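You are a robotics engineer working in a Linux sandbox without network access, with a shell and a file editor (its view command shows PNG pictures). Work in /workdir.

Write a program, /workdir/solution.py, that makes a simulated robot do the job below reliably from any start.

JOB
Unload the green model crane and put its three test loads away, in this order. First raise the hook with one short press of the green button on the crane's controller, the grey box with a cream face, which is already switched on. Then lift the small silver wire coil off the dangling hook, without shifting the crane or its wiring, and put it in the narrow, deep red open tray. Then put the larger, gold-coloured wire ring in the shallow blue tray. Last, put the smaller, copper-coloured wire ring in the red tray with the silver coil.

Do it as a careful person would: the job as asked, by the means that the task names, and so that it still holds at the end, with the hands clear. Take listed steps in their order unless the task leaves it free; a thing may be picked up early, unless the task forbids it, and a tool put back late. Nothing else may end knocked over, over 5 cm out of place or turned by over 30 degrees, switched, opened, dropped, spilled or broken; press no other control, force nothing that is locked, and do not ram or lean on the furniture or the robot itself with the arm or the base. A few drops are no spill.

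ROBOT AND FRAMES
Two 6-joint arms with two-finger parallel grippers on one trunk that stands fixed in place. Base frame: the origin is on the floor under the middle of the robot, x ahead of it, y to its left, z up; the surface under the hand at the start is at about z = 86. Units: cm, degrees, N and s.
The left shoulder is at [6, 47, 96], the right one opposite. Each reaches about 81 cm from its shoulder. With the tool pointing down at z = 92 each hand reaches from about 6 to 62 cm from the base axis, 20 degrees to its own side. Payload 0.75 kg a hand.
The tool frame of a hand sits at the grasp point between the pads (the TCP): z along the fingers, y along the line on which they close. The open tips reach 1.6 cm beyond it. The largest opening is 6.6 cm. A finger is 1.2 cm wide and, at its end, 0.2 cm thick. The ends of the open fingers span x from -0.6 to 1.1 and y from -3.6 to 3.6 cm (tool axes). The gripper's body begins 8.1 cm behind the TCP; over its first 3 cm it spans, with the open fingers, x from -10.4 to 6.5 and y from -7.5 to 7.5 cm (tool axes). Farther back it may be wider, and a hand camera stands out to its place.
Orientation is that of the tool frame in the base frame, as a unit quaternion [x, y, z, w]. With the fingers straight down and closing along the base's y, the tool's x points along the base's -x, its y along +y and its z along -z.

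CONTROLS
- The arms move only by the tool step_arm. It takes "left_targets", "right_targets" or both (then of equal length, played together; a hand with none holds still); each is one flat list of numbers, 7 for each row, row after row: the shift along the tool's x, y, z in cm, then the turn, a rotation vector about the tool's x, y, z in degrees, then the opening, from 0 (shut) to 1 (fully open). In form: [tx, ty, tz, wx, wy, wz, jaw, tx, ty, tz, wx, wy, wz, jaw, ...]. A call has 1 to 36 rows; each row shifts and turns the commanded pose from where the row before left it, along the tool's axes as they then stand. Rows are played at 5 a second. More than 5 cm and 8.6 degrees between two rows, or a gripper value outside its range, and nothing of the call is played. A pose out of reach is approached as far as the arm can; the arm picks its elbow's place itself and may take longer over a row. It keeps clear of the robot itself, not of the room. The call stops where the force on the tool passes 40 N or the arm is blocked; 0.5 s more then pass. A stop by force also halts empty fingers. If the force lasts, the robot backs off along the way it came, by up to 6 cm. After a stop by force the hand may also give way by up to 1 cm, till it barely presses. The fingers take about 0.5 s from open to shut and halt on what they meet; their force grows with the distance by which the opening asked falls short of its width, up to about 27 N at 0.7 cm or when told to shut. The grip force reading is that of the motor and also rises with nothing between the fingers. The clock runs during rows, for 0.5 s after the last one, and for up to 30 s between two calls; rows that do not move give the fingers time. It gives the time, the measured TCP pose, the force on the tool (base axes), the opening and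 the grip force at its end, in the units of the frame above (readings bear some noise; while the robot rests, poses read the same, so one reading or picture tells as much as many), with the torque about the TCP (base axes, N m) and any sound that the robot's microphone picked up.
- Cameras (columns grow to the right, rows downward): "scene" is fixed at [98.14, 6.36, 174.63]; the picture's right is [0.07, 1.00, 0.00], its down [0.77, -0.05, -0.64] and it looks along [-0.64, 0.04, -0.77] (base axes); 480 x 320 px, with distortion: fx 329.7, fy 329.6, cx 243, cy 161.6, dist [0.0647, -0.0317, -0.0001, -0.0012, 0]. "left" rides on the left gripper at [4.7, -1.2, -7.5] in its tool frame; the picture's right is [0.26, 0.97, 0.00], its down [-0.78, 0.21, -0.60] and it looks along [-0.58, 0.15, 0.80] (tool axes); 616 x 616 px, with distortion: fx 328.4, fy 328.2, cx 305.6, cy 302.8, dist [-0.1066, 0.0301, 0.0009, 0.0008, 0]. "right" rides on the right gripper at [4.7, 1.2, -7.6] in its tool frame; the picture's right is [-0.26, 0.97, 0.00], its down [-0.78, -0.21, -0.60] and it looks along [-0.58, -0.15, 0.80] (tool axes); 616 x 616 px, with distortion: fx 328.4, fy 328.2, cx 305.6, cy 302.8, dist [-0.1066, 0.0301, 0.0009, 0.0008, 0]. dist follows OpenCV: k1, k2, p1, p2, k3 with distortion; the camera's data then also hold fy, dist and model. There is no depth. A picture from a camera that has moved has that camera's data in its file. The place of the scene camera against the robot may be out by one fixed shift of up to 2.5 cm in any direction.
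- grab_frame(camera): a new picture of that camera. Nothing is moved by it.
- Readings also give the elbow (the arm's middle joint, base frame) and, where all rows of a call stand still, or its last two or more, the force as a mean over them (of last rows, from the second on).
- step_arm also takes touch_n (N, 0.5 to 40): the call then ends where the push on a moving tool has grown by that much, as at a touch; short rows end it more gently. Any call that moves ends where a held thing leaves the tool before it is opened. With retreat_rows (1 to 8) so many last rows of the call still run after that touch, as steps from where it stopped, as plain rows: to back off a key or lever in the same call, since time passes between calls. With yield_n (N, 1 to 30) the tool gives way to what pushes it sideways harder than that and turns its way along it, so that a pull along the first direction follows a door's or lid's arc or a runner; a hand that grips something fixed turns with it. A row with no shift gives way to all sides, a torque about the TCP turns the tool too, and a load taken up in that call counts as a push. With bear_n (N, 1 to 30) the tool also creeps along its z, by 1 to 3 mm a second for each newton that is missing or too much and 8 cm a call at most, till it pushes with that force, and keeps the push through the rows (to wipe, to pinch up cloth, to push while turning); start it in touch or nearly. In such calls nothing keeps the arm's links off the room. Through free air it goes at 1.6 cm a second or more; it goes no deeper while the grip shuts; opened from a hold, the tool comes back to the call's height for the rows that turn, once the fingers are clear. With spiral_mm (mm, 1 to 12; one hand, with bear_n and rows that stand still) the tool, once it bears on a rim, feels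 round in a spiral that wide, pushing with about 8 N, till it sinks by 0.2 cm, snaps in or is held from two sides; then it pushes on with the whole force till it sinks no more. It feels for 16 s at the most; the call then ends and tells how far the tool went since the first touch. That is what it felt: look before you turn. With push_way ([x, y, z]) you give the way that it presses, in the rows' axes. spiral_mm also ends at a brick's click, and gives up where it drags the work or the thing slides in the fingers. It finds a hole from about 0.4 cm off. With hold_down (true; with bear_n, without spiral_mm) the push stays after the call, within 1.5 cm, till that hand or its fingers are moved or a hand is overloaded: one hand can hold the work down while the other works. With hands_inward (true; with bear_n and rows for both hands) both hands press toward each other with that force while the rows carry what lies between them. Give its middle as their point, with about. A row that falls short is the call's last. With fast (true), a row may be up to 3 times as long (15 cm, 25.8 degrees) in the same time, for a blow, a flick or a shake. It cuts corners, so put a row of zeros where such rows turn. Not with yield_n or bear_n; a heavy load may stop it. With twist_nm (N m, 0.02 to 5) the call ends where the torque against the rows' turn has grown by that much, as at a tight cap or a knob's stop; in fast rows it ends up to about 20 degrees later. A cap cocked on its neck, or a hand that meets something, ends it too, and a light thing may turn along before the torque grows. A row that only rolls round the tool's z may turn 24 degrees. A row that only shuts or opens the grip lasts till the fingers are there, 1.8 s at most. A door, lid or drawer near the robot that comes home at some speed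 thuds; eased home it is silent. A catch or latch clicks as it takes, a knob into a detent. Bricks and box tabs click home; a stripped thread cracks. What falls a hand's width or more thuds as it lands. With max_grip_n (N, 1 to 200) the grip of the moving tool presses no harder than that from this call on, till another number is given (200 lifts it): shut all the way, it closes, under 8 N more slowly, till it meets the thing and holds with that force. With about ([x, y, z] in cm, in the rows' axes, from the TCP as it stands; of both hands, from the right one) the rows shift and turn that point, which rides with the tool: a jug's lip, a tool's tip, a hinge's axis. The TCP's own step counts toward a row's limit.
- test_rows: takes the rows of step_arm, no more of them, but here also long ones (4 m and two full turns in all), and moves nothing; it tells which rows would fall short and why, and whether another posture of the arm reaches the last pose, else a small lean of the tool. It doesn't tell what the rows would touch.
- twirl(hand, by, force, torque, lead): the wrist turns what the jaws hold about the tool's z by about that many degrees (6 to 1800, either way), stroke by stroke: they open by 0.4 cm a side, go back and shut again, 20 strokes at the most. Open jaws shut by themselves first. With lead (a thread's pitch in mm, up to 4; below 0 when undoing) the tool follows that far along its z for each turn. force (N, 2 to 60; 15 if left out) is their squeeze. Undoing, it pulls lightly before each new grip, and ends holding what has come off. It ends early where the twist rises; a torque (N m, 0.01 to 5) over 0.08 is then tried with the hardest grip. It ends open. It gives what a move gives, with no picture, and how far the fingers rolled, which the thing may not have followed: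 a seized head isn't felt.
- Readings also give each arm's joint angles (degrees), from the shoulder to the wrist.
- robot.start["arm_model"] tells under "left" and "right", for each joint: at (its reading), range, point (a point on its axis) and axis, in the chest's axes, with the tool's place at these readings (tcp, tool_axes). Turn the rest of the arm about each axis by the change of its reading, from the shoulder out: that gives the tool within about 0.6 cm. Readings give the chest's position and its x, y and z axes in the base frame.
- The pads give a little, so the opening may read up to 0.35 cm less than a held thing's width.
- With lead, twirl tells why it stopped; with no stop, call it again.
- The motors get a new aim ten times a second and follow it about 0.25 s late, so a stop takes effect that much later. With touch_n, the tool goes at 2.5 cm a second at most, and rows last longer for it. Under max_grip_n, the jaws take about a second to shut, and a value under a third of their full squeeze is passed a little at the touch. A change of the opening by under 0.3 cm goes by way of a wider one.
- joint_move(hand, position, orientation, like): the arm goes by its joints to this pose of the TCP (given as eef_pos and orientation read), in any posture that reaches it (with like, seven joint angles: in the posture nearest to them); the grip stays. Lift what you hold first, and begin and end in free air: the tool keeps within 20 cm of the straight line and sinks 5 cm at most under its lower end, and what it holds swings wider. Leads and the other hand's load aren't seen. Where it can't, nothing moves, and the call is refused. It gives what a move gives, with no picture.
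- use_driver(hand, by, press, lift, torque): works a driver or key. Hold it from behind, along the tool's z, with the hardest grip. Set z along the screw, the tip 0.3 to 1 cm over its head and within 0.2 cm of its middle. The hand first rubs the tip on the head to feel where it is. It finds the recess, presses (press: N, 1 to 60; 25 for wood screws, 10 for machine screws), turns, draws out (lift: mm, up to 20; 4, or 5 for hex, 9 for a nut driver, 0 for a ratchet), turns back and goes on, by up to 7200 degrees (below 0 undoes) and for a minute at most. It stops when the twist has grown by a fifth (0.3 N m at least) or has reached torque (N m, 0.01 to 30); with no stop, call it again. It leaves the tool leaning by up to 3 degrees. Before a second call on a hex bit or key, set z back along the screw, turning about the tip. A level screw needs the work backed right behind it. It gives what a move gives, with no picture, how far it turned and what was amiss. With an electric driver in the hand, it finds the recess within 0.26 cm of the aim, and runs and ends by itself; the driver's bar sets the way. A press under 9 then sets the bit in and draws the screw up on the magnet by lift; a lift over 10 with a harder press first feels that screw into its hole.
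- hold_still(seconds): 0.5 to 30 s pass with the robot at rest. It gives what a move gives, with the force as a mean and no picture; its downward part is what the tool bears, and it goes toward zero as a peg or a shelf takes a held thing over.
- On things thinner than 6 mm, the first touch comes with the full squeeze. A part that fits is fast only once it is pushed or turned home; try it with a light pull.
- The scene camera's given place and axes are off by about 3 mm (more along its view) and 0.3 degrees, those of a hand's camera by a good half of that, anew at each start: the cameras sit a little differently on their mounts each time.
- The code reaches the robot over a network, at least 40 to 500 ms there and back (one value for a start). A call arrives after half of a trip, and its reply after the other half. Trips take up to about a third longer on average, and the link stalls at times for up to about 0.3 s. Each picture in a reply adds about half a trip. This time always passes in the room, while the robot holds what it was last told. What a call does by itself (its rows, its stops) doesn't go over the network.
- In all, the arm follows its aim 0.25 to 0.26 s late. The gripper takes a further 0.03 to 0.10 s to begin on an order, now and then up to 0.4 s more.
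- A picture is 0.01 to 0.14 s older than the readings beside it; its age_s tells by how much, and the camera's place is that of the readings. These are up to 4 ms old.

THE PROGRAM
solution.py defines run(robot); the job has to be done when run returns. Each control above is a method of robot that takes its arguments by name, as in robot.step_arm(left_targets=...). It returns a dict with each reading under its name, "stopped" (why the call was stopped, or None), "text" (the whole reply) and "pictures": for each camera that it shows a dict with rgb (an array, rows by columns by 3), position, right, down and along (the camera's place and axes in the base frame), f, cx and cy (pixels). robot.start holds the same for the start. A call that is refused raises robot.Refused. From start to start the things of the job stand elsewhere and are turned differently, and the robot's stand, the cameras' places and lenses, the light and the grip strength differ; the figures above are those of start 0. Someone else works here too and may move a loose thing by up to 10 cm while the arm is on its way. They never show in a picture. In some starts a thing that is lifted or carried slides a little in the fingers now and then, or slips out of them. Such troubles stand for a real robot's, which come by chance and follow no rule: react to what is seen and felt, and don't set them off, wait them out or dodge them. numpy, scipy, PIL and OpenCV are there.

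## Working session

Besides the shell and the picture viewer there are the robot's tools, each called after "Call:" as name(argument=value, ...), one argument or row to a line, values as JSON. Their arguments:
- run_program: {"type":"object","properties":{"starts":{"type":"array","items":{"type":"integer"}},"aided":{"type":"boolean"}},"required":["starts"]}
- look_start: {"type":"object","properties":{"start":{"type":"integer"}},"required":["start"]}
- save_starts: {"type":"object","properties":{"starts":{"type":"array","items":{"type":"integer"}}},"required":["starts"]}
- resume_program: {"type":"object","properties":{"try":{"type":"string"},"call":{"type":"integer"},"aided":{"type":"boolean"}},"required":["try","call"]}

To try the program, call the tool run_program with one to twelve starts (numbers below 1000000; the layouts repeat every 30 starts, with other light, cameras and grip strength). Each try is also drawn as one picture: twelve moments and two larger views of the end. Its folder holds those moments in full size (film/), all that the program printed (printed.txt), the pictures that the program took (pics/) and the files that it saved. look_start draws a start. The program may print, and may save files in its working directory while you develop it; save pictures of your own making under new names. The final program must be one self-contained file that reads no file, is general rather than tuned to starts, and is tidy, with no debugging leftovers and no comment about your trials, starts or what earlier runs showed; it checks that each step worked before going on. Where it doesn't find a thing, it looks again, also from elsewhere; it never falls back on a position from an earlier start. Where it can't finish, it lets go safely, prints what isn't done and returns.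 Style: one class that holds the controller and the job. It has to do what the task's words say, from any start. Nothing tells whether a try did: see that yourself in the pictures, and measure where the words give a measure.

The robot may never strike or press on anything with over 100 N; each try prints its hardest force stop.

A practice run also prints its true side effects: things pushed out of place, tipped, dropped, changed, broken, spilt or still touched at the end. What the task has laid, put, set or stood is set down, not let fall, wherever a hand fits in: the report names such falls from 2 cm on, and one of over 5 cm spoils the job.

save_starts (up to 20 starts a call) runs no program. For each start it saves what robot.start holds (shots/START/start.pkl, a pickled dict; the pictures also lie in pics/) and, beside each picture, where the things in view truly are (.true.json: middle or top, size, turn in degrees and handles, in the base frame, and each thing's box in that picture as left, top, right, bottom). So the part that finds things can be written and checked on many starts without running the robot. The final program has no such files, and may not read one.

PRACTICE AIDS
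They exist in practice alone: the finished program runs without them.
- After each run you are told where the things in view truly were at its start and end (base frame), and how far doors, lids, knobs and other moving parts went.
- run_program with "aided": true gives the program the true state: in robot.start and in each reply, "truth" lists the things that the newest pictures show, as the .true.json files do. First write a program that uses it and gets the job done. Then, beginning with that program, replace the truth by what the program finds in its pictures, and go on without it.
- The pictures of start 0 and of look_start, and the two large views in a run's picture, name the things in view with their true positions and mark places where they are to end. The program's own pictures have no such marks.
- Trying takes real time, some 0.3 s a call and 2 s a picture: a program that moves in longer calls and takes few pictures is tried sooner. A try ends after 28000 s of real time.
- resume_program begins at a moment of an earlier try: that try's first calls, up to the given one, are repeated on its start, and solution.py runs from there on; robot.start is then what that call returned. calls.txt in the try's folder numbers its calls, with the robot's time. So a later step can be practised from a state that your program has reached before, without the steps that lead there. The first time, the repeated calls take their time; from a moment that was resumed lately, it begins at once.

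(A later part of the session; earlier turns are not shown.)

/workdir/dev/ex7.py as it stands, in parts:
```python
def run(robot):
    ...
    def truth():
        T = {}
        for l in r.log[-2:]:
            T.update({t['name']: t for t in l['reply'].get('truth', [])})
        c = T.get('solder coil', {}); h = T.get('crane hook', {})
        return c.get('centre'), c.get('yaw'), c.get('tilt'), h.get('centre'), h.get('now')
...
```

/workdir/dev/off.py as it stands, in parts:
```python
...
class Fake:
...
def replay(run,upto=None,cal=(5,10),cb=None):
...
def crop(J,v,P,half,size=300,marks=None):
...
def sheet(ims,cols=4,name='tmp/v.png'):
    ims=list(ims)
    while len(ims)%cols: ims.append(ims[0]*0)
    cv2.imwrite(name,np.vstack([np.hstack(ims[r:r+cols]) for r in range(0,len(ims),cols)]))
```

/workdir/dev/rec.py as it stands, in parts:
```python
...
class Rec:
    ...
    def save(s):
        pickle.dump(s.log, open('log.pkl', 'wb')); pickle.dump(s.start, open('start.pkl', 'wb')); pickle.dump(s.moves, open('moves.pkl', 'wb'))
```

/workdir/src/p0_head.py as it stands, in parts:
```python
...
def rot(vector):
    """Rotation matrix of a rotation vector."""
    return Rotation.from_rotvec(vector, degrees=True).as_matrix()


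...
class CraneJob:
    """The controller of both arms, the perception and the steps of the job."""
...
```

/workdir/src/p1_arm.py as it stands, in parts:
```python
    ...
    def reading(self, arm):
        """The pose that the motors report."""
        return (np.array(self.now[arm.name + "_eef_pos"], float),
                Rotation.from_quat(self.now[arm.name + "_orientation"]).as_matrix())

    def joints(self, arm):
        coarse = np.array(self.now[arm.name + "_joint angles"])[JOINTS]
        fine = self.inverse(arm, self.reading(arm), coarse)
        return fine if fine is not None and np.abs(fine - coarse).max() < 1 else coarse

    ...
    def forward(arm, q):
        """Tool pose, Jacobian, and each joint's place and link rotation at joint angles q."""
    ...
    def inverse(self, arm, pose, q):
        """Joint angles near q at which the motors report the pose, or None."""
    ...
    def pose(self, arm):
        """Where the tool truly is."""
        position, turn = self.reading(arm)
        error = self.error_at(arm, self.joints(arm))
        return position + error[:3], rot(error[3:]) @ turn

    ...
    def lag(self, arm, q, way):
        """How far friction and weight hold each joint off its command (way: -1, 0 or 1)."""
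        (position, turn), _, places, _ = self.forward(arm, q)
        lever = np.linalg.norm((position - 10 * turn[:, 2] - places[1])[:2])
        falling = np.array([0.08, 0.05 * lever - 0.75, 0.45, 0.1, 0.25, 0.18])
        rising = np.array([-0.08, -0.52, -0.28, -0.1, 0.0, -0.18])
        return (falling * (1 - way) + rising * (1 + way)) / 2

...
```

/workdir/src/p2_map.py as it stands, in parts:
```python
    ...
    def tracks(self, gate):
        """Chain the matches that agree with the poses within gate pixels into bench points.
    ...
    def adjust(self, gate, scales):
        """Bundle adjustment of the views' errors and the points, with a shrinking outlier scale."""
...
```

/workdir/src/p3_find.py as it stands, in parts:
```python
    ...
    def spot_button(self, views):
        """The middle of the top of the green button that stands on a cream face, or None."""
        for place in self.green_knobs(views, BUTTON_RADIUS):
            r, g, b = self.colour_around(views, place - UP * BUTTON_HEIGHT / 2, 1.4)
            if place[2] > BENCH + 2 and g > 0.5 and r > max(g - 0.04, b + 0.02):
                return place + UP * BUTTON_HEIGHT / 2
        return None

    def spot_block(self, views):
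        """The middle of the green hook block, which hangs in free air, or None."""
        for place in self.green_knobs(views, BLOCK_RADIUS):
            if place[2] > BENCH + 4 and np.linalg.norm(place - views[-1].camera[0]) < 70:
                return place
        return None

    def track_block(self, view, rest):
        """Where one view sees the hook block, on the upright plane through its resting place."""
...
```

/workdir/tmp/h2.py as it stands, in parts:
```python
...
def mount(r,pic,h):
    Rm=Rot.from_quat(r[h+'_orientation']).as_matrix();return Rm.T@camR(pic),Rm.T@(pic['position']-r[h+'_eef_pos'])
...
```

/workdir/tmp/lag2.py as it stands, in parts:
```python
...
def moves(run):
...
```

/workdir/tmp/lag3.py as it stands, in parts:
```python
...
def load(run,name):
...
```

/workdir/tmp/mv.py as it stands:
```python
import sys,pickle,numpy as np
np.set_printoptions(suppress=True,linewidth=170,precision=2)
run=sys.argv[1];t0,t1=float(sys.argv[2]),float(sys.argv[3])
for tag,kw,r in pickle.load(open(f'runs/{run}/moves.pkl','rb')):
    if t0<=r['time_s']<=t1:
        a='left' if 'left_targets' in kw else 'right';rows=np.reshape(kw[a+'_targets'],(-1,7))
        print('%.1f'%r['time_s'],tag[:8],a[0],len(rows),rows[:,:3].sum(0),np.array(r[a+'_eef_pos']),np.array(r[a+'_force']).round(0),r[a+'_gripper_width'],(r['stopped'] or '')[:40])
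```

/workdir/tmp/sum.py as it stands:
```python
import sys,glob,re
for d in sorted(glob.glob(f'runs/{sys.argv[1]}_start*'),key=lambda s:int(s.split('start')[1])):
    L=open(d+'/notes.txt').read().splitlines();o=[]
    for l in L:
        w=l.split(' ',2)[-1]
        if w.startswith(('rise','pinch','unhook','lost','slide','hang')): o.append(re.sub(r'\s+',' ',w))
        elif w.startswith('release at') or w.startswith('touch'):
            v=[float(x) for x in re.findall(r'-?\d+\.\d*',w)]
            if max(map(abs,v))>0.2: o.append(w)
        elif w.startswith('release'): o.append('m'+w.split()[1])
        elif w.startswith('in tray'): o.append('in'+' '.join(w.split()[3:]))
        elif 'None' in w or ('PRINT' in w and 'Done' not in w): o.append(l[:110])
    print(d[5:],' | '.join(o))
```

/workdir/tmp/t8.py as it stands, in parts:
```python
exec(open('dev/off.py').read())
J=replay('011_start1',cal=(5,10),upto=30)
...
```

```bash
cd /workdir; python tmp/sum.py 014 | cut -c1-420; grep -v grip runs/014_start78/notes.txt | cut -c1-140 | head -12; grep -A14 fail runs/014_start46/notes.txt | grep "line\|Inter" | cut -c1-100; python tmp/mv.py 014_start46 245 275
```

```text
014_start46 rise 1.27 | pinch [-0.02 0. 1.48] | unhook [ 0.02 0.03 -0.07] | m0.24 | in1.37 -1.57 | m0.81 | in2.27 -2.27 | m0.29 | 264 38 PRINT Stopping: stopped in row 7 (right hand): the force on the tool passed its limit at 40 N (the read
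014_start60 rise 1.21 | pinch [ 0.16 -0. 1.55] | unhook [-0.05 -0.08 0.02] | m0.3 | in1.53 -1.43 | m0.84 | in2.18 -2.42 | m0.28 | in1.95 -1.49
014_start62 rise 0.59 | 84 20 PRINT Stopping: the left camera cannot see the hook. Not done: put the silver load in the red tray; put 
014_start65 rise 0.0 | rise 1.25 | pinch [-0.27 0. 1.41] | unhook [-0.03 -0.05 0.12] | m0.08 | in1.29 -1.3 | m0.84 | in2.1 -2.46 | m0.31 | in2.0 -1.58
014_start66 rise 1.1 | pinch [-0.04 -0. 1.36] | unhook [-0.1 -0.18 -0.33] | m0.22 | in1.29 -1.42 | m0.81 | in2.18 -2.39 | m0.28 | in1.93 -1.68
014_start67 rise 1.28 | pinch [0.27 0. 1.65] | unhook [-0.02 -0.03 -0. ] | m0.32 | 134 25 tray [ 45.31  -4.17 106.94] None | m0.34 | in1.15 -1.1 | m0.81 | in2.05 -2.37 | m0.27 | in1.91 -1.33
014_start69 rise 1.06 | pinch [ 0.07 -0. 1.52] | unhook [ 0.06 0.12 -0.03] | m0.2 | 136 24 tray [ 48.77  -5.69 131.96] None | m0.2 | in1.22 -1.16 | m0.81 | 194 31 tray [30.01 -0.57 94.23] None | m0.81 | in2.15 -2.36 | m0.32 | in2.07 -1.25
014_start74 rise 1.12 | pinch [ 0.07 -0. 1.61] | unhook [-0.05 -0.09 -0.01] | m0.28 | in1.36 -1.19 | m0.82 | in2.1 -2.43 | m0.32 | in1.7 -1.43
014_start75 rise 1.11 | pinch [0.14 0. 1.58] | unhook [ 0.03 0.05 -0.01] | m0.29 | in1.2 -1.43 | m0.85 | in2.25 -2.47 | m0.28 | in1.81 -1.46
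014_start78 rise 0.91 | 128 25 PRINT Looking again: the hook is not where it was | 140 25 PRINT Looking again: stopped in row 15 (right hand): the force on the tool passed its limit at 40 N (th | 169 31 PRINT Stopping: the left camera cannot see the hook. Not done: put the silver load in the red tray; put
71 15 hook [ 57.53 -12.25  93.74] 153.65 [np.float64(0.07802677859768196), np.float64(0.591583683123257)]
117 23 rise 0.91
117 23 PRINT Done: raise the hook
128 25 PRINT Looking again: the hook is not where it was
140 25 PRINT Looking again: stopped in row 15 (right hand): the force on the tool passed its limit at 40 N (the readings are from after the 
160 29 hook [ 57.09 -12.35  94.96] 155.95 [np.float64(0.20193394952066424), np.float64(0.6355014501424794)]
169 31 fail Traceback (most recent call last):
  File "solution.py", line 1344, in run
    steps[0][1]()
    ~~~~~~~~~~~^^
  File "solution.py", line 1304, in stow
    self.unhook()
  File "solution.py", line 1344, in run
  File "solution.py", line 1312, in stow
  File "solution.py", line 1277, in lies_in
  File "solution.py", line 1041, in locate
  File "solution.py", line 1034, in views_of
  File "solution.py", line 1023, in look_down
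246.3 release r 26 [ 2.01  6.21 -0.02] [41.54  0.18 91.  ] [10. 11. -1.] 2.04 
249.2 tray r 5 [-0.16 -0.08  0.82] [41.58  0.21 90.55] [ 0.  1. -1.] 2.04 
251.0 tray r 4 [-0.04 -0.04  0.06] [41.56  0.2  90.21] [17. 24.  4.] 2.04 
253.4 tray r 7 [-0.08 -0.12  1.16] [41.57  0.14 89.07] [-13. -17.  -6.] 2.04 
257.0 release  r 4 [0. 0. 0.] [41.59  0.12 89.16] [ 8. 12.  1.] 2.63 
260.3 release  r 12 [ 0.12  0.31 -3.5 ] [41.61  0.11 92.7 ] [-6. -8. -6.] 2.63 
261.8 release  r 2 [0. 0. 0.] [41.61  0.1  92.73] [-1. -1. -3.] 4.98 
264.3 release  r 26 [-0.32  1.48 -0.76] [41.68  0.26 93.05] [-3. -4. -1.] 4.98 stopped in row 7 (right hand): the force
266.0 PRINT r 4 [0. 0. 0.] [41.51  0.03 92.09] [17. 24.  4.] 4.98 
270.2 PRINT r 16 [  2.28 -25.24 -13.29] [ 29.77 -24.29 104.16] [8. 7. 6.] 4.98 
271.9 PRINT l 4 [ 0.11 -0.05 -0.2 ] [ 30.54  38.49 107.  ] [-5.  4. -7.] 4.96 
```

```bash
cd /workdir; cat > tmp/t9.py <<'E'
exec(open('dev/off.py').read())
ims=[]
for run in ('014_start62','014_start78'):
    tr=[]
    def cb(J,i,v):
        if i==10: J.ref=J.all[5];J.loc=(np.array([58,-12,93.])-J.ref.camera[0])@J.ref.camera[1]
        if i>=10: tr.append((i,v.arm.name[0],(J.ref.camera[0]+J.ref.camera[1]@J.loc-[58,-12,93]).round(2)))
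    J=replay(run,cb=cb)
    print(run,' '.join(f'{i}{a}{d}' for i,a,d in tr))
    b=J.things['block']
    print([(v.number,v.arm.name[0],None if J.track_block(v,b) is None else (J.track_block(v,b)-b).round(2)) for v in J.all[11:]])
    ims+=[crop(J,v,b,5,300,[b]) for v in J.all[-(5 if '62' in run else 10):]]
sheet(ims,5)
E
python tmp/t9.py | sed 's/array//g'
```

```text
014_start62 10l[0. 0. 0.] 11r[-0.04  0.02  0.04] 12r[0.03 0.11 0.06] 13r[0.03 0.16 0.05] 14r[-0.01  0.14  0.04] 15r[-0.    0.16  0.05] 16l[-0.02  0.09  0.03] 17l[-0.02  0.05  0.03] 18l[-0.03  0.05  0.04] 19r[-0.01  0.04  0.04]
[(11, 'r', ([-0.01, -0.11, -0.01])), (12, 'r', ([ 0.02, -0.1 , -0.01])), (13, 'r', ([ 0.05, -0.05, -0.  ])), (14, 'r', ([ 0.  , -0.  , -0.01])), (15, 'r', ([ 0.04, -0.07, -0.02])), (16, 'l', None), (17, 'l', ([ 0.16,  0.07, -0.18])), (18, 'l', None), (19, 'r', ([ 0.06, -0.09,  0.61]))]
014_start78 10l[ 0.  0. -0.] 11r[-0.02 -0.17 -0.06] 12r[ 0.05 -0.37 -0.05] 13r[-0.   -0.42  0.05] 14r[ 0.04 -0.46  0.06] 15r[ 0.03 -0.47  0.05] 16l[-0.03 -0.54  0.06] 17l[-0.03 -0.55  0.06] 18l[-0.03 -0.55  0.06] 19l[-0.13 -0.58  0.05] 20l[-0.37 -0.7  -0.01] 21l[-0.53 -0.77 -0.07] 22r[-0.41 -0.63 -0.14] 23l[-0.36 -0.62 -0.12] 24r[-0.26 -0.59 -0.14] 25r[-0.26 -0.66 -0.1 ] 26r[-0.35 -0.61 -0.06] 27r[-0.4  -0.55 -0.01] 28r[-0.35 -0.5   0.01] 29l[-0.43 -0.38  0.01] 30l[-0.47 -0.1   0.01]
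[(11, 'r', ([ 0.02,  0.41, -1.28])), (12, 'r', ([ 0.06, -0.19, -1.39])), (13, 'r', ([ 0.06, -0.05, -1.35])), (14, 'r', ([ 0.1 , -0.14, -1.05])), (15, 'r', ([ 0.07, -0.1 , -1.41])), (16, 'l', None), (17, 'l', ([-0.27, -0.11, -0.78])), (18, 'l', None), (19, 'l', None), (20, 'l', ([-0.24, -0.11, -0.8 ])), (21, 'l', None), (22, 'r', ([ 0.02, -0.02, -0.05])), (23, 'l', ([-0.01, -0.01,  0.46])), (24, 'r', None), (25, 'r', ([ 0.03,  0.41, -0.04])), (26, 'r', ([-0.11,  0.4 ,  0.  ])), (27, 'r', ([-0.26,  0.2 ,  0.11])), (28, 'r', ([-0.22,  0.31,  0.04])), (29, 'l', None), (30, 'l', None)]
```

View /workdir/tmp/v.png

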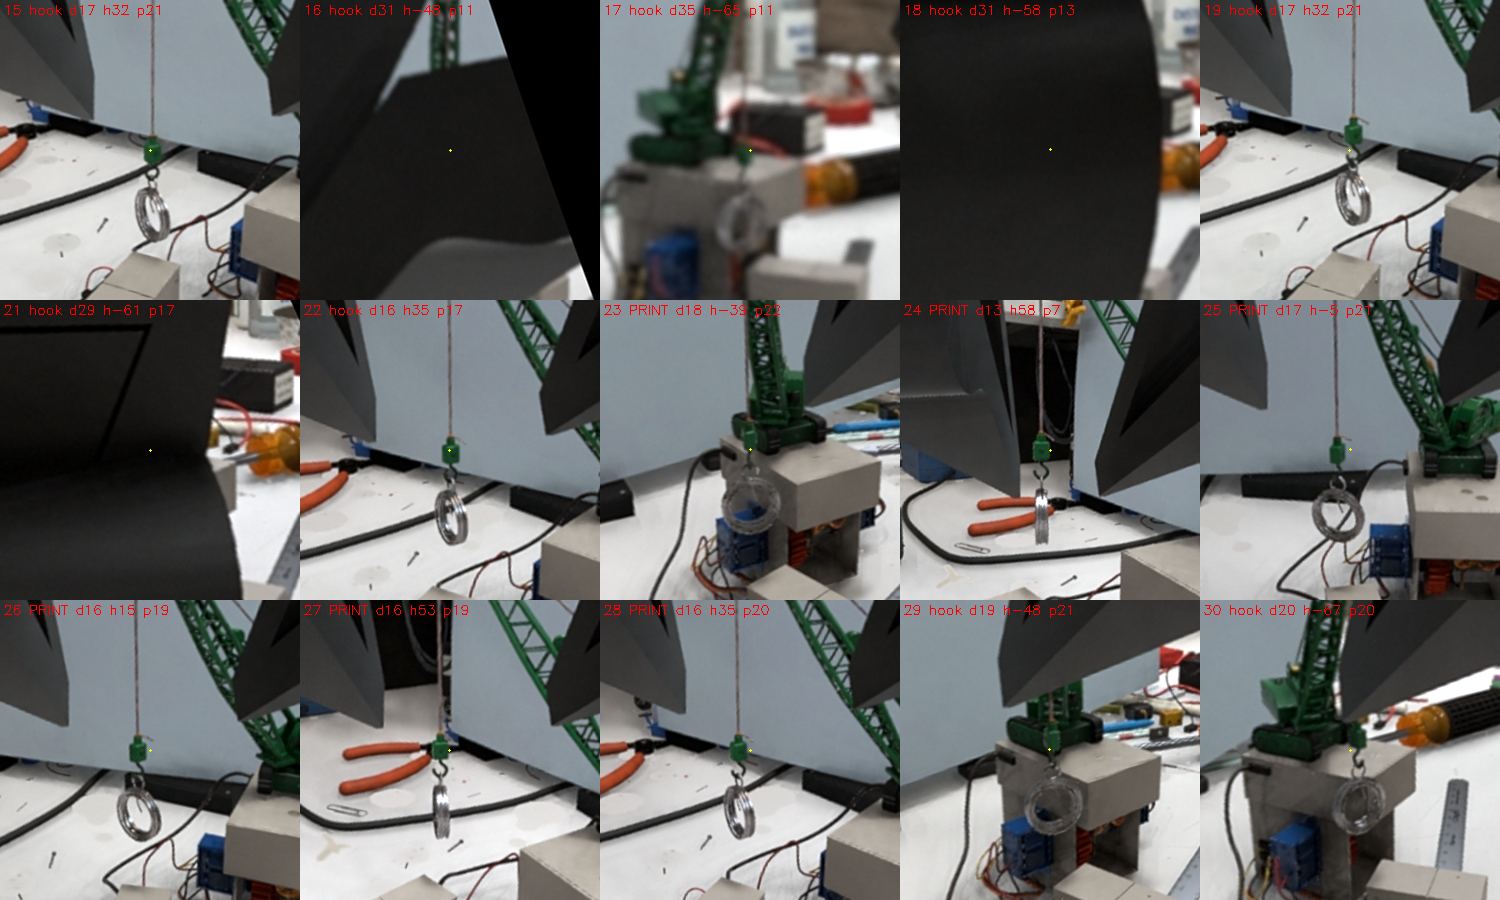

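```bash
cd /workdir; cat > tmp/t9.py <<'E'
exec(open('dev/off.py').read())
def rep(J):
    owner,point,spots,points=J.tracks(1.5)
    o2=J.tracks(20)[0]
    for k,v in enumerate(J.views):
        print(v.number,v.arm.name[0],v.error.round(1),(owner==k).sum(),(o2==k).sum(),v.q.round(0))
J=replay('014_start78',upto=16)
rep(J)
for gate,sc in ((80,(50,36,25,17,12)),(20,(8,5,3,2)),(5,(3,2)),(1.5,(1,1,1,1))): J.adjust(gate,sc)
rep(J)
print(J.spot_block(J.all[11:15]),J.right.mount[0])
E
python tmp/t9.py | sed 's/array//g'
```

```text
0 r [ 0.4 -1.4 -0.2 -3.5 -0.9  2.1] 132 143 [ 45.  -6. 100.  -1.  84.  45.]
1 r [ 0.7 -1.3 -0.2 -3.1 -1.5  2.3] 220 258 [ 57.  -6. 103.  -0.  83.  21.]
2 r [ 0.8 -1.3 -0.4 -3.1 -1.9  2. ] 130 175 [61. 11. 78.  1. 84. 12.]
3 r [ 0.8 -1.3 -0.2 -3.7 -2.1  1.5] 106 149 [ 64.  17.  71. -15.  80.  63.]
4 r [ 0.5 -1.4 -0.3 -3.6 -1.3  2.2] 238 280 [48.  5. 91. -1. 72. 26.]
5 r [ 0.  -1.3 -0.5 -3.9 -1.   2.5] 153 201 [ 29. -12. 112.  11.  55. -17.]
6 l [ 1.1  0.1  1.2 -0.6 -1.1 -8.3] 71 105 [ 21. -23. 111.  -1.  87.  11.]
7 l [ 0.2 -0.6  1.7 -2.1 -1.8 -8.6] 65 88 [ 41. -11. 111.   2.  75.  -5.]
8 l [ 0.1 -1.   1.8 -1.  -1.6 -8.6] 79 144 [43.  1. 93. -6. 74. 35.]
9 l [ 0.4 -0.7  1.2  1.7 -2.3 -7.7] 98 145 [ 15. -22. 130.  14.  41. -18.]
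10 l [ 0.3 -1.   0.9 -0.2 -2.1 -8.1] 108 140 [ 20.   2.  99.  10.  66. -29.]
11 r [ 0.5 -1.3  0.1 -4.8 -2.   1. ] 130 165 [ 50.  22.  88. -50.  43.  80.]
12 r [ 0.4 -1.3 -0.3 -5.  -2.   1.3] 186 226 [ 41.  15.  99. -36.  21.  52.]
13 r [-0.4 -0.9 -0.7 -3.5 -1.7  3.2] 99 138 [ 23.  19.  93.  54.  34. -68.]
15 r [-0.2 -0.9 -0.8 -4.4 -1.3  2.8] 168 218 [ 32.  14.  99.  28.  16. -27.]
0 r [ 0.5 -1.2 -0.1 -3.8 -0.9  2.1] 134 144 [ 45.  -6. 100.  -1.  84.  45.]
1 r [ 0.7 -1.2 -0.2 -3.3 -1.5  2.3] 221 259 [ 57.  -6. 103.  -0.  83.  21.]
2 r [ 0.8 -1.2 -0.4 -3.3 -1.9  2. ] 129 176 [61. 11. 78.  1. 84. 12.]
3 r [ 0.9 -1.1 -0.2 -3.9 -2.1  1.5] 107 150 [ 64.  17.  71. -15.  80.  63.]
4 r [ 0.5 -1.3 -0.3 -3.9 -1.3  2.2] 239 281 [48.  5. 91. -1. 72. 26.]
5 r [ 0.1 -1.2 -0.4 -4.2 -1.   2.4] 155 201 [ 29. -12. 112.  11.  55. -17.]
6 l [ 1.1  0.   1.2 -0.6 -1.1 -8.3] 71 105 [ 21. -23. 111.  -1.  87.  11.]
7 l [ 0.2 -0.7  1.7 -2.1 -1.8 -8.5] 64 88 [ 41. -11. 111.   2.  75.  -5.]
8 l [ 0.1 -1.   1.8 -1.  -1.6 -8.5] 78 144 [43.  1. 93. -6. 74. 35.]
9 l [ 0.4 -0.7  1.1  1.6 -2.3 -7.6] 98 145 [ 15. -22. 130.  14.  41. -18.]
10 l [ 0.3 -1.   0.9 -0.2 -2.1 -8. ] 108 140 [ 20.   2.  99.  10.  66. -29.]
11 r [ 0.6 -1.1  0.1 -5.1 -2.   0.9] 131 166 [ 50.  22.  88. -50.  43.  80.]
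12 r [ 0.4 -1.1 -0.3 -5.2 -2.   1.2] 187 226 [ 41.  15.  99. -36.  21.  52.]
13 r [-0.3 -0.8 -0.7 -3.8 -1.7  3.1] 100 138 [ 23.  19.  93.  54.  34. -68.]
15 r [-0.1 -0.8 -0.8 -4.7 -1.3  2.7] 169 218 [ 32.  14.  99.  28.  16. -27.]
[ 57.62 -12.16  93.7 ] [ 4.84  1.31 -7.38]
```

```bash
cd /workdir; python tmp/mv.py 014_start65 74 88 | head -9; echo; python tmp/mv.py 014_start62 70 84; echo; python tmp/mv.py 014_start66 92 112; cat > tmp/t9.py <<'E'
exec(open('dev/off.py').read())
for run in ('014_start62','014_start65','014_start66'):
    J=replay(run,upto=19)
    print(run,J.spot_button(J.all[16:19]),J.pose(J.left)[0]-J.reading(J.left)[0],[v.arm.name[0] for v in J.all[14:]],J.left.mount[0])
arm=J.right
print(np.linalg.norm(arm.home[0] - arm.points[4]),np.linalg.norm(arm.points[4] - arm.points[2]),np.linalg.norm(arm.points[2] - arm.points[1]),arm.points)
for tag,kw,r in pickle.load(open('runs/014_start66/moves.pkl','rb')):
    if 92<r['time_s']<115: print(round(r['time_s']),[(t['name'],t['centre'],t.get('now')) for t in r.get('truth',[]) if t['name'] in('crane hook','solder coil')])
E
python tmp/t9.py
```

```text
75.6 hook l 9 [-1.95 -0.29  1.57] [54.52 15.15 96.41] [13. -7.  4.] 0.05 
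78.8 hook l 8 [ 0.48 -0.27  2.07] [54.46 14.81 94.09] [ 14. -10.   4.] 0.05 
80.3 hook l 4 [ 0.02 -0.01 -0.23] [54.37 14.87 93.42] [ 20. -14.   2.] 0.05 
82.8 hook l 9 [-0.8  -0.05 -2.37] [54.41 14.7  95.64] [-1.  2. -8.] 0.05 
84.4 hook l 5 [-0.21  0.04 -0.7 ] [54.4  14.64 97.79] [-14.   9.  -7.] 0.05 
87.1 rise l 2 [0. 0. 0.] [54.37 14.64 97.93] [-15.  10.  -6.] 6.63 

70.9 hook l 3 [0. 0. 0.] [52.19  8.4  96.96] [-1.  1. -2.] 0.02 
73.4 hook l 9 [-2.31 -1.15  1.32] [52.59  5.42 97.09] [ 3. -3.  1.] 0.02 
76.7 hook l 10 [-0.03 -0.15  2.71] [53.75  4.46 94.54] [10. -8.  3.] 0.02 
78.2 hook l 4 [ 0.68 -0.15  0.86] [53.61  4.34 93.85] [ 9. -8.  4.] 0.02 
80.7 hook l 9 [-1.34  0.15 -2.13] [53.53  4.42 95.43] [-8.  8. -8.] 0.02 
82.4 hook l 5 [-1.12  0.2  -1.68] [53.68  4.37 98.01] [-5.  5. -4.] 0.02 

92.6 PRINT r 9 [0.05 0.02 1.88] [62.28 -6.77 93.75] [15.  7. -0.] 1.99 
94.1 PRINT r 4 [-0.03  0.06 -0.06] [62.25 -6.73 94.62] [12.  7.  2.] 1.99 
95.7 PRINT r 5 [0.15 0.04 0.07] [62.23 -6.77 93.65] [-1. -1. -3.] 1.99 
97.3 PRINT r 4 [-0.05  0.04 -0.06] [62.21 -6.69 94.26] [-2. -2. -1.] 1.99 
98.6 PRINT r 4 [0.09 0.04 0.  ] [62.19 -6.72 93.55] [-2. -1. -4.] 1.99 
100.2 PRINT r 5 [-0.06  0.03 -0.09] [62.21 -6.67 94.27] [ 6.  2. -0.] 1.99 
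101.6 PRINT r 4 [0.08 0.02 0.02] [62.2  -6.69 93.86] [ 8.  4. -2.] 1.99 
104.0 PRINT r 6 [0. 0. 0.] [62.13 -6.62 93.82] [18.  9.  0.] 0.31 
108.0 grip r 17 [-1.84  1.65 -1.26] [60.78 -5.92 94.98] [26. 12. -1.] 0.31 
110.4 grip r 9 [ 1.87 -0.06 -0.1 ] [60.14 -6.88 94.85] [-5. -2. -2.] 0.31 
014_start62 [54.32  5.44 90.62] [ 0.51  1.14 -0.63] ['r', 'r', 'l', 'l', 'l'] [ 4.67 -1.24 -7.7 ]
014_start65 [53.87 14.98 90.83] [-0.29  0.07 -0.03] ['r', 'r', 'l', 'l', 'l'] [ 4.78 -1.1  -7.73]
014_start66 [54.02 15.15 90.66] [-0.06 -0.02 -0.33] ['r', 'r', 'l', 'l', 'l'] [ 4.81 -1.13 -7.76]
19.981053525777853 30.000169999518338 30.58496526072901 [[  6.01 -46.99  91.18]
 [  6.01 -46.99  95.99]
 [ 10.61 -41.64 125.75]
 [ 23.32 -26.88 130.28]
 [ 29.67 -19.49 132.54]
 [ 29.59 -19.56 122.06]]
93 [('solder coil', [62.3, -5.5, 92.8], None), ('crane hook', [62.3, -5.5, 94.8], -0.0)]
94 [('solder coil', [62.3, -5.5, 92.8], None), ('crane hook', [62.3, -5.5, 94.8], -0.0)]
96 [('solder coil', [62.3, -5.5, 92.8], None), ('crane hook', [62.3, -5.5, 94.8], -0.0)]
97 [('solder coil', [62.3, -5.5, 92.8], None), ('crane hook', [62.3, -5.5, 94.8], -0.0)]
99 [('solder coil', [62.3, -5.5, 92.8], None), ('crane hook', [62.3, -5.5, 94.8], -0.0)]
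100 [('solder coil', [62.3, -5.5, 92.8], None), ('crane hook', [62.3, -5.5, 94.8], -0.0)]
102 [('solder coil', [62.3, -5.5, 92.8], None), ('crane hook', [62.3, -5.5, 94.8], -0.0)]
104 [('solder coil', [62.3, -5.3, 92.9], None), ('crane hook', [62.1, -5.3, 94.8], 7.9)]
108 [('solder coil', [61.0, -4.7, 94.0], None), ('crane hook', [60.9, -4.6, 95.6], 3.7)]
110 [('solder coil', [60.3, -5.6, 93.9], None), ('crane hook', [62.1, -5.0, 94.9], -6.5)]
113 [('solder coil', [59.2, -8.4, 93.8], None), ('crane hook', [62.4, -5.3, 94.8], -5.6)]
```

```bash
cd /workdir; cat > tmp/hk.py <<'E'
import pickle,glob,sys,numpy as np
np.set_printoptions(suppress=True,linewidth=170,precision=1)
side=np.array([np.cos(np.radians(152)),np.sin(np.radians(152)),0]);back=np.array([-side[1],side[0],0]);A=np.array([side,back,[0,0,1]])
for d in sorted(sum([glob.glob(f'runs/{a}_start*') for a in sys.argv[1:]],[])):
    M=pickle.load(open(d+'/moves.pkl','rb'))
    ks=[i for i,(t,kw,r) in enumerate(M) if 'max_grip_n' in kw]
    if not ks: continue
    k=ks[0];s=d[5:]
    def tr(r): return {t['name']:t for t in r.get('truth',[])}
    T0=tr(M[k-1][2])
    if 'crane hook' not in T0 or 'solder coil' not in T0: print(s,'no truth');continue
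    n=0
    while 'right_targets' in M[k-1-n][1] and M[k-1-n][2]['right_gripper_width']<2.1: n+=1
    s+=f' n{n}'
    for t,kw,r in M[k:k+3]:
        T=tr(r)
        try: s+=f" | c{A@(np.array(T['solder coil']['centre'])-T0['solder coil']['centre'])} h{A@(np.array(T['crane hook']['centre'])-T0['crane hook']['centre'])} {T['crane hook']['now']:.0f}"
        except KeyError: s+=' | ?'
    print(s)
E
python tmp/hk.py 010 011 012 013 014; sed -n 1,60p tmp/lag3.py
```

```text
010_start1 n6 | c[0. 0. 0.] h[0. 0. 0.] -1 | c[ 0.6 -0.   0.1] h[ 0.4 -0.   0. ] 2 | c[1.1 0.1 0.5] h[0. 0. 0.] 7
011_start1 n4 | c[-0.   0.1 -0.1] h[-0.1 -0.  -0.1] -0 | c[1.4 0.1 0.7] h[-0.  -0.1  0. ] 4 | c[1.5 1.2 0.8] h[-0.  -0.1  0. ] 4
011_start10 n4 | c[-0.  -0.1  0.1] h[0. 0. 0.] -0 | c[ 1.4 -0.1  1.1] h[-0.1 -0.   0. ] -1 | c[1.4 1.1 1.1] h[-0.1 -0.   0. ] -1
012_start1 n4 | c[ 0.   0.  -0.1] h[-0.1 -0.  -0.1] -0 | c[1.4 0.1 0.8] h[ 0.  -0.1  0. ] 0 | c[1.5 1.2 0.7] h[ 0.  -0.1  0. ] 0
012_start3 n4 | c[-0.2 -0.1 -0.1] h[-0.2 -0.1 -0.1] 0 | c[ 1.3 -0.1  0.7] h[-0.1 -0.   0. ] 4 | c[1.4 1.  0.7] h[-0.1 -0.   0. ] 4
012_start8 n6 | c[-0.1 -0.   0. ] h[-0.1 -0.   0. ] 0 | c[ 1.4 -0.1  1. ] h[ 0.  -0.1  0. ] 0 | c[1.5 1.2 0.7] h[ 0.  -0.1  0. ] 0
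013_start34 n6 | c[-0.1 -0.   0. ] h[-0.1 -0.   0. ] -1 | c[ 1.2 -0.1  1. ] h[ 0.  -0.1  0. ] 4 | c[1.4 1.2 1.2] h[ 0.  -0.1  0. ] 4
013_start41 n5 | c[-0.1 -0.2  0.1] h[-0.1 -0.   0. ] 2 | c[ 1.4 -0.1  0.9] h[-0.1 -0.   0. ] -8 | c[1.4 1.  0.8] h[-0.1 -0.   0. ] -8
013_start42 n4 | c[-0.1 -0.   0. ] h[-0.1 -0.   0. ] -0 | c[ 1.4 -0.1  1. ] h[-0.  -0.1  0. ] -1 | c[1.5 1.  1. ] h[-0.  -0.1  0. ] -1
013_start43 n4 | c[ 0.  -0.1  0.1] h[ 0.  -0.1  0. ] 1 | c[ 1.4 -0.1  1.2] h[-0.  -0.1  0. ] 1 | c[1.5 1.  1. ] h[-0.  -0.1  0. ] 1
013_start47 n9 | c[ 0.  -0.1  0.2] h[0. 0. 0.] -0 | c[ 1.4 -0.1  1.3] h[-0.1 -0.   0. ] 1 | c[1.4 1.2 1.1] h[-0.1 -0.   0. ] 1
013_start54 n4 | c[-0.  -0.1  0. ] h[-0.1 -0.   0. ] -0 | c[ 1.3 -0.1  1.1] h[ 0.  -0.1  0. ] -0 | c[1.5 1.  1. ] h[ 0.  -0.1  0. ] -0
013_start59 n5 | c[-0.1 -0.   0. ] h[-0.1 -0.   0. ] 1 | c[ 1.4 -0.1  1. ] h[ 0.  -0.1  0. ] 1 | c[1.4 1.  0.9] h[ 0.  -0.1  0. ] 1
014_start46 n5 | c[-0.  -0.1  0.1] h[-0.1 -0.   0. ] -0 | c[ 1.3 -0.2  1.1] h[-0.1 -0.   0. ] -1 | c[1.5 0.9 1. ] h[-0.1 -0.   0. ] -1
014_start60 n4 | c[-0.  -0.1  0.1] h[-0.  -0.1  0. ] 0 | c[ 1.4 -0.1  1.1] h[0. 0. 0.] -0 | c[1.5 1.  1.1] h[0. 0. 0.] -0
014_start65 n4 | c[-0.  -0.1  0.1] h[-0.1 -0.   0. ] -0 | c[ 1.5 -0.1  1.5] h[-0.1 -0.   0. ] 2 | c[1.5 1.2 1.3] h[-0.1 -0.   0. ] 2
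014_start66 n11 | c[ 0.1 -0.2  0.1] h[ 0.3 -0.1  0. ] 8 | c[ 1.5 -0.1  1.2] h[ 1.7 -0.1  0.8] 4 | c[1.7 1.  1.1] h[ 0.4 -0.3  0.1] -6
014_start67 n7 | c[0. 0. 0.] h[0. 0. 0.] -0 | c[ 1.5 -0.   1. ] h[ 0.  -0.1  0. ] 4 | c[1.7 1.1 0.9] h[ 0.  -0.1  0. ] 4
014_start69 n8 | c[0.  0.  0.1] h[0.1 0.  0. ] -0 | c[1.5 0.1 0.7] h[ 0.1 -0.   0. ] 5 | c[1.6 1.2 0.7] h[ 0.1 -0.   0. ] 5
014_start74 n5 | c[0. 0. 0.] h[0. 0. 0.] 0 | c[1.4 0.1 1. ] h[ 0.  -0.1  0. ] 0 | c[1.4 1.3 0.8] h[ 0.  -0.1  0. ] 0
014_start75 n4 | c[-0.  -0.1  0.1] h[-0.1 -0.   0. ] -1 | c[ 1.5 -0.2  1.1] h[ 0.  -0.1  0. ] 1 | c[1.5 0.9 1.1] h[ 0.  -0.1  0. ] 1
exec(open('dev/off.py').read())
def load(run,name):
    f=Fake();f.start=pickle.load(open(f'runs/{run}/start.pkl','rb'));J=CraneJob(f);out=[];arm=getattr(J,name);p0=arm.command[0]
    for tag,kw,rep in pickle.load(open(f'runs/{run}/moves.pkl','rb')):
        if arm.name+'_targets' not in kw: continue
        q0=J.joints(arm);cs=[]
        for row in np.reshape(kw[arm.name+'_targets'],(-1,7)):
            p,t=arm.command;arm.command=(p+t@row[:3],t@rot(row[3:6]));cs.append(arm.command)
        J.now=rep
        if len(cs)>=7 and not tag.startswith('press') : out.append((cs,q0,J.joints(arm)))
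    return J,arm,p0,out
for name in('right','left'):
  allr=[]
  for run in sys.argv[1:]:
    J,arm,p0,out=load(run,name)
    ways=[]
    for cs,q0,q in out:
        a=J.inverse(arm,cs[-5],q);b=J.inverse(arm,cs[-2],q);ways.append(np.sign(b-a)*(np.abs(b-a)>0.3))
    def res(x):
        r=[]
        for (cs,q0,q),w in zip(out,ways):
            p,t=cs[-2];E=rot(x[3:6]);qc=J.inverse(arm,(E@(p-p0)+p0+x[:3],E@t),q)
            r.append((q-qc-J.lag(arm,q,w))*np.abs(w))
        return np.ravel(r)
    fit=least_squares(res,np.zeros(6),diff_step=1e-2,x_scale=1,jac=lambda x:np.array([(res(x+0.05*e)-res(x))/0.05 for e in np.eye(6)]).T)
    r=fit.fun.reshape(-1,6);allr+=[np.c_[r,ways]]
    print(name,run,len(out),'E',fit.x,'rms',r.std(0))
  A=np.vstack(allr)
  for j in range(6): print(j,'falling %.2f±%.2f'%(A[A[:,6+j]<0,j].mean(),A[A[:,6+j]<0,j].std()),'rising %.2f±%.2f'%(A[A[:,6+j]>0,j].mean(),A[A[:,6+j]>0,j].std()))
```

```bash
cd /workdir; cat > tmp/lag4.py <<'E'
exec(open('dev/off.py').read())
def load(run,name):
    f=Fake();f.start=pickle.load(open(f'runs/{run}/start.pkl','rb'));J=CraneJob(f);out=[];arm=getattr(J,name);p0=arm.command[0]
    for tag,kw,rep in pickle.load(open(f'runs/{run}/moves.pkl','rb')):
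        if arm.name+'_targets' not in kw: continue
        if rep['stopped']: break
        q0=J.joints(arm);cs=[];R=np.reshape(kw[arm.name+'_targets'],(-1,7))
        for row in R:
            p,t=arm.command;arm.command=(p+t@row[:3],t@rot(row[3:6]));cs.append(arm.command)
        J.now=rep
        if len(cs)>=4 and np.abs(R[-1,:6]).max()>0.05 and np.abs(R[-2,:6]).max()<1e-6: out.append((cs,q0,J.joints(arm),rep['time_s']))
    return J,arm,p0,out
def fit(run,name):
    J,arm,p0,out=load(run,name)
    H=np.array([J.inverse(arm,cs[-2],q)-J.inverse(arm,cs[-1],q) for cs,q0,q,t in out])
    def res(x):
        E=rot(x[3:6])
        return np.array([q-J.inverse(arm,(E@(cs[-1][0]-p0)+p0+x[:3],E@cs[-1][1]),q)-J.lag(arm,q,np.zeros(6)) for cs,q0,q,t in out])
    r0=res(np.zeros(6));D=np.array([(res(0.1*e)-r0).ravel()/0.1 for e in np.eye(6)]).T
    S=np.zeros(H.shape+(6,));S[:,range(6),range(6)]=H
    A=np.c_[D,S.reshape(-1,6)];x=np.linalg.lstsq(A,-r0.ravel(),rcond=None)[0]
    r=(r0.ravel()+A@x).reshape(-1,6)
    return J,arm,out,H,x,r,(r0.ravel()+D@x[:6]).reshape(-1,6)
if __name__=='__main__':
  for d in sorted(sum([glob.glob(f'runs/{a}_start*') for a in sys.argv[1:]],[])):
    s=d[5:]
    for name in('right','left'):
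        J,arm,out,H,x,r,r1=fit(d[5:],name)
        s+=f' {name[0]} n{len(out)} s{(1+x[6:]).round(1)} rms{r.std(0)[[1,2,4]]}'
    print(s)
E
python tmp/lag4.py 013 014
```

```text
013_start34 r n51 s[1.8 0.9 1.  0.9 0.8 0.6] rms[0.23 0.38 0.29] l n11 s[2.  0.9 1.6 1.4 1.2 1. ] rms[0.24 0.33 0.22]
013_start41 r n50 s[1.9 1.1 1.  0.8 1.4 0.8] rms[0.27 0.35 0.25] l n16 s[1.1 1.1 1.1 0.  0.9 0.5] rms[0.23 0.35 0.24]
013_start42 r n49 s[1.7 1.  0.8 1.1 1.1 0.7] rms[0.22 0.4  0.29] l n15 s[1.6 1.  1.4 1.  0.7 1. ] rms[0.3  0.22 0.21]
013_start43 r n49 s[1.3 1.  1.1 1.  1.7 0.8] rms[0.22 0.38 0.24] l n14 s[0.5 1.  1.2 0.2 1.  0.6] rms[0.3  0.44 0.23]
013_start46 r n12 s[1.5 1.1 1.4 0.4 0.6 0.5] rms[0.15 0.23 0.16] l n24 s[1.  0.9 1.6 1.3 0.9 0.8] rms[0.21 0.25 0.23]
013_start47 r n55 s[1.1 0.9 0.9 1.4 0.8 1.2] rms[0.23 0.43 0.32] l n14 s[0.8 0.9 1.2 0.7 0.9 0.9] rms[0.21 0.31 0.19]
013_start54 r n25 s[1.6 1.  1.  1.6 1.6 0.9] rms[0.24 0.27 0.21] l n15 s[1.  1.  1.2 0.7 1.5 1.1] rms[0.16 0.16 0.23]
013_start59 r n45 s[1.7 1.  1.  1.  1.1 1.1] rms[0.2  0.29 0.24] l n14 s[1.9 0.9 1.2 0.7 1.4 1. ] rms[0.25 0.24 0.19]
014_start46 r n44 s[1.7 1.  1.  1.3 0.9 1. ] rms[0.21 0.28 0.2 ] l n14 s[0.9 1.  1.4 0.3 1.8 1.2] rms[0.22 0.27 0.21]
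014_start60 r n40 s[0.8 1.1 0.9 1.  0.9 0.8] rms[0.2  0.27 0.18] l n13 s[0.6 1.  1.1 0.3 1.  1.1] rms[0.11 0.16 0.23]
014_start62 r n12 s[1.2 1.  1.5 0.8 1.8 1.2] rms[0.12 0.13 0.11] l n12 s[0.8 1.1 1.3 0.6 1.2 1.1] rms[0.18 0.17 0.16]
014_start65 r n46 s[1.1 0.9 0.7 1.3 1.1 1.2] rms[0.19 0.36 0.25] l n20 s[0.8 1.1 0.8 1.1 0.3 1.1] rms[0.29 0.52 0.32]
014_start66 r n52 s[1.5 0.9 1.  1.7 1.2 1.1] rms[0.22 0.28 0.23] l n14 s[1.9 1.  1.5 1.  2.  1.4] rms[0.23 0.24 0.22]
014_start67 r n52 s[1.8 1.  1.  1.1 0.7 1. ] rms[0.19 0.37 0.27] l n15 s[1.2 1.  1.5 1.1 0.8 1. ] rms[0.17 0.21 0.15]
014_start69 r n55 s[1.7 1.  1.2 0.8 1.1 0.9] rms[0.21 0.38 0.28] l n14 s[1.4 0.9 0.9 0.9 0.5 0.7] rms[0.17 0.24 0.18]
014_start74 r n47 s[1.1 1.  1.  1.  1.4 0.7] rms[0.26 0.34 0.26] l n15 s[1.5 0.9 1.  1.7 1.5 0.8] rms[0.17 0.42 0.31]
014_start75 r n43 s[0.8 1.1 0.9 1.2 0.8 1. ] rms[0.17 0.24 0.23] l n15 s[1.  0.9 1.4 1.1 2.  1.3] rms[0.25 0.29 0.21]
014_start78 r n12 s[1.2 1.  1.2 2.8 0.5 2. ] rms[0.11 0.13 0.11] l n18 s[-4.   1.   1.4  2.1  0.8  1.4] rms[0.22 0.29 0.31]
```

```bash
cd /workdir; cat > tmp/t9.py <<'E'
__name__='x'
exec(open('tmp/lag4.py').read())
J,arm,out,H,x,r,r1=fit('014_start66','right')
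for (cs,q0,q,t),h,e in zip(out,H,r1):
    if 86<t<103: print(round(t),len(cs),'moved',(q-q0)[[0,1,2,4]],'half',h[[1,2,4]],'res',e[[0,1,2,4]],q[[1,2,4]].round(0))
rows=[]
for d in sorted(glob.glob('runs/01[34]_start*')):
    J,arm,out,H,x,r,r1=fit(d[5:],'right')
    for (cs,q0,q,t),h,e in zip(out,H,r1):
        p,turn=J.forward(arm,q)[0]
        rows.append(np.r_[len(cs),q-q0,h,e,q,np.linalg.norm((p-10*turn[:,2]-arm.points[1])[:2])])
A=np.array(rows);np.save('tmp/lagrows.npy',A)
for j in (0,1,2,4):
    for lo,hi in ((4,4),(5,6),(7,9),(10,14),(15,40)):
        s=f'j{j} rows {lo}-{hi}'
        for sg in (-1,1):
            m=(A[:,0]>=lo)&(A[:,0]<=hi)&(np.sign(A[:,7+j].round(2))==sg)
            s+=f'  {sg:+d}: n{m.sum()} {A[m,13+j].mean():.2f}±{A[m,13+j].std():.2f}'
        print(s)
E
python tmp/t9.py
```

```text
89 9 moved [ 1.22  5.08 -5.91 -0.36] half [ 1.41 -0.37 -0.12] res [-0.16  0.53 -0.32  0.55] [45. 57. 43.]
90 4 moved [ 0.14 -0.62  0.5  -0.41] half [-1.41  0.37 -0.13] res [-0.06  0.03  0.04  0.24] [44. 58. 42.]
93 9 moved [ 0.9   4.13 -4.78 -0.1 ] half [ 1.45 -0.37  0.  ] res [-0.1   0.35  0.07  0.06] [48. 53. 42.]
94 4 moved [ 0.01 -0.81  0.23 -0.1 ] half [-1.45  0.01  0.12] res [-0.11 -0.4   0.3  -0.09] [47. 53. 42.]
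96 5 moved [-0.02  0.96 -0.46  0.49] half [ 1.44 -0.36  0.13] res [-0.14  0.41 -0.11  0.33] [48. 53. 42.]
97 4 moved [ 0.07 -0.59  0.25 -0.29] half [-1.44  0.37 -0.13] res [-0.08 -0.09  0.07  0.08] [48. 53. 42.]
99 4 moved [ 0.03  0.58 -0.06  0.05] half [ 1.44 -0.    0.12] res [-0.05  0.43  0.01  0.11] [48. 53. 42.]
100 5 moved [ 0.04 -0.63  0.13 -0.22] half [-1.44  0.   -0.  ] res [-0.   -0.11  0.12 -0.12] [48. 53. 42.]
102 4 moved [-0.05  0.41 -0.13  0.21] half [ 1.44 -0.36  0.12] res [-0.04  0.23  0.01  0.02] [48. 53. 42.]
j0 rows 4-4  -1: n39 0.06±0.08  +1: n31 -0.07±0.09
j0 rows 5-6  -1: n36 0.06±0.12  +1: n29 -0.08±0.10
j0 rows 7-9  -1: n137 0.02±0.12  +1: n85 -0.07±0.12
j0 rows 10-14  -1: n60 0.01±0.11  +1: n77 0.03±0.12
j0 rows 15-40  -1: n24 0.05±0.13  +1: n57 -0.03±0.10
j1 rows 4-4  -1: n46 0.04±0.22  +1: n39 -0.05±0.27
j1 rows 5-6  -1: n39 0.12±0.20  +1: n51 0.05±0.25
j1 rows 7-9  -1: n147 0.02±0.20  +1: n134 0.04±0.23
j1 rows 10-14  -1: n73 0.08±0.21  +1: n104 0.03±0.20
j1 rows 15-40  -1: n36 -0.05±0.32  +1: n45 0.09±0.24
j2 rows 4-4  -1: n36 0.13±0.31  +1: n53 -0.02±0.33
j2 rows 5-6  -1: n25 0.13±0.44  +1: n73 0.03±0.40
j2 rows 7-9  -1: n104 0.11±0.35  +1: n182 0.09±0.27
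j2 rows 10-14  -1: n116 0.02±0.36  +1: n62 0.06±0.25
j2 rows 15-40  -1: n27 0.04±0.43  +1: n54 0.11±0.43
j4 rows 4-4  -1: n51 0.07±0.24  +1: n38 0.08±0.31
j4 rows 5-6  -1: n76 0.07±0.31  +1: n22 0.06±0.26
j4 rows 7-9  -1: n195 0.06±0.23  +1: n89 0.02±0.23
j4 rows 10-14  -1: n54 0.06±0.19  +1: n123 0.09±0.26
j4 rows 15-40  -1: n35 0.04±0.32  +1: n46 -0.01±0.26
```

```bash
cd /workdir; cat > tmp/t9.py <<'E'
__name__='x'
exec(open('tmp/lag4.py').read())
import os
if not os.path.exists('tmp/seq.pkl'):
  S=[]
  for d in sorted(glob.glob('runs/01[234]_start*')):
   for name in ('right','left'):
    J,arm,out,H,x,r,r1=fit(d[5:],name)
    seq=[];pp=None
    for (cs,q0,q,t),h,e in zip(out,H,r1):
        (p,turn),jac=J.forward(arm,q)[:2]
        hw=(J.lag(arm,q,-np.ones(6))-J.lag(arm,q,np.ones(6)))/2
        way=np.where(np.abs(h)>0.5*hw,np.sign(h),0)
        seq.append((0 if pp is None else np.linalg.norm(p-pp),way,e,jac,hw,np.linalg.norm((p-10*turn[:,2]-arm.points[1])[:2])));pp=p
    S.append(seq)
  pickle.dump(S,open('tmp/seq.pkl','wb'))
S=pickle.load(open('tmp/seq.pkl','rb'))
A=np.array([(l,w[1],e[1],w[2],e[2]) for s in S for d,w,e,j,hw,l in s])
for lo in range(15,70,6):
    m=(A[:,0]>=lo)&(A[:,0]<lo+6)
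    print(lo,m.sum(),[ '%.2f±%.2f'%(A[m&(A[:,k]==sg),k+1].mean(),A[m&(A[:,k]==sg),k+1].std()) if (m&(A[:,k]==sg)).any() else '-' for k in(1,3) for sg in(-1,1)])
def sim(qo,ko,qd,kd,R,d0,ret=False):
    out=[]
    for seq in S:
        x=np.zeros((6,2));P=np.tile(np.diag([0.3**2,d0**2]),(6,1,1))
        for n,(d,way,e,jac,hw,l) in enumerate(seq):
            P=P+np.diag([qo**2+(ko*d)**2,qd**2+(kd*d)**2])
            h=np.c_[np.ones(6),way];inn=e-(h*x).sum(1)
            Ph=np.einsum('nij,nj->ni',P,h);K=Ph/((Ph*h).sum(1)+R**2)[:,None]
            x=x+K*inn[:,None];P=P-K[:,:,None]*Ph[:,None,:]
            if n>3 and d<3: out.append(jac[:3]@inn)
    out=np.array(out)
    return (out.std(0).round(3),np.percentile(np.linalg.norm(out,axis=1),[50,90,99]).round(2)) if ret else np.mean(np.linalg.norm(out,axis=1)**2)
print('now',sim(.05,.006,0,0,.18,0,True))
from scipy.optimize import minimize
f=minimize(lambda v:sim(*v[:2],0,0,.18,0),[.05,.006],method='Nelder-Mead',options=dict(maxfev=40));print(f.x.round(4).tolist(),sim(*f.x,0,0,.18,0,True))
f=minimize(lambda v:sim(*v[:4],.12,v[4]),[.05,.012,.02,.004,.1],method='Nelder-Mead',options=dict(maxfev=120));print(f.x.round(4).tolist(),sim(*f.x[:4],.12,f.x[4],True))
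E
python tmp/t9.py
```

```text
15 0 ['-', '-', '-', '-']
21 78 ['0.17±0.20', '-0.09±0.20', '0.16±0.17', '0.02±0.24']
27 97 ['-0.01±0.21', '-0.15±0.15', '0.21±0.16', '0.15±0.21']
33 59 ['0.13±0.16', '-0.09±0.18', '0.22±0.21', '-0.01±0.18']
39 168 ['0.08±0.19', '-0.12±0.19', '0.18±0.23', '0.09±0.24']
45 143 ['0.03±0.14', '-0.01±0.16', '0.08±0.25', '0.08±0.24']
51 360 ['0.08±0.21', '0.08±0.20', '0.07±0.36', '0.08±0.30']
57 287 ['0.03±0.27', '0.18±0.24', '0.05±0.44', '0.04±0.44']
63 0 ['-', '-', '-', '-']
69 0 ['-', '-', '-', '-']
now (array([0.11, 0.13, 0.18]), array([0.16, 0.32, 0.6 ]))
[0.1458, -0.0004] (array([0.1 , 0.11, 0.19]), array([0.16, 0.34, 0.67]))
[0.0804, 0.0085, 0.0002, 0.0004, 0.023] (array([0.1 , 0.11, 0.19]), array([0.17, 0.34, 0.62]))
```

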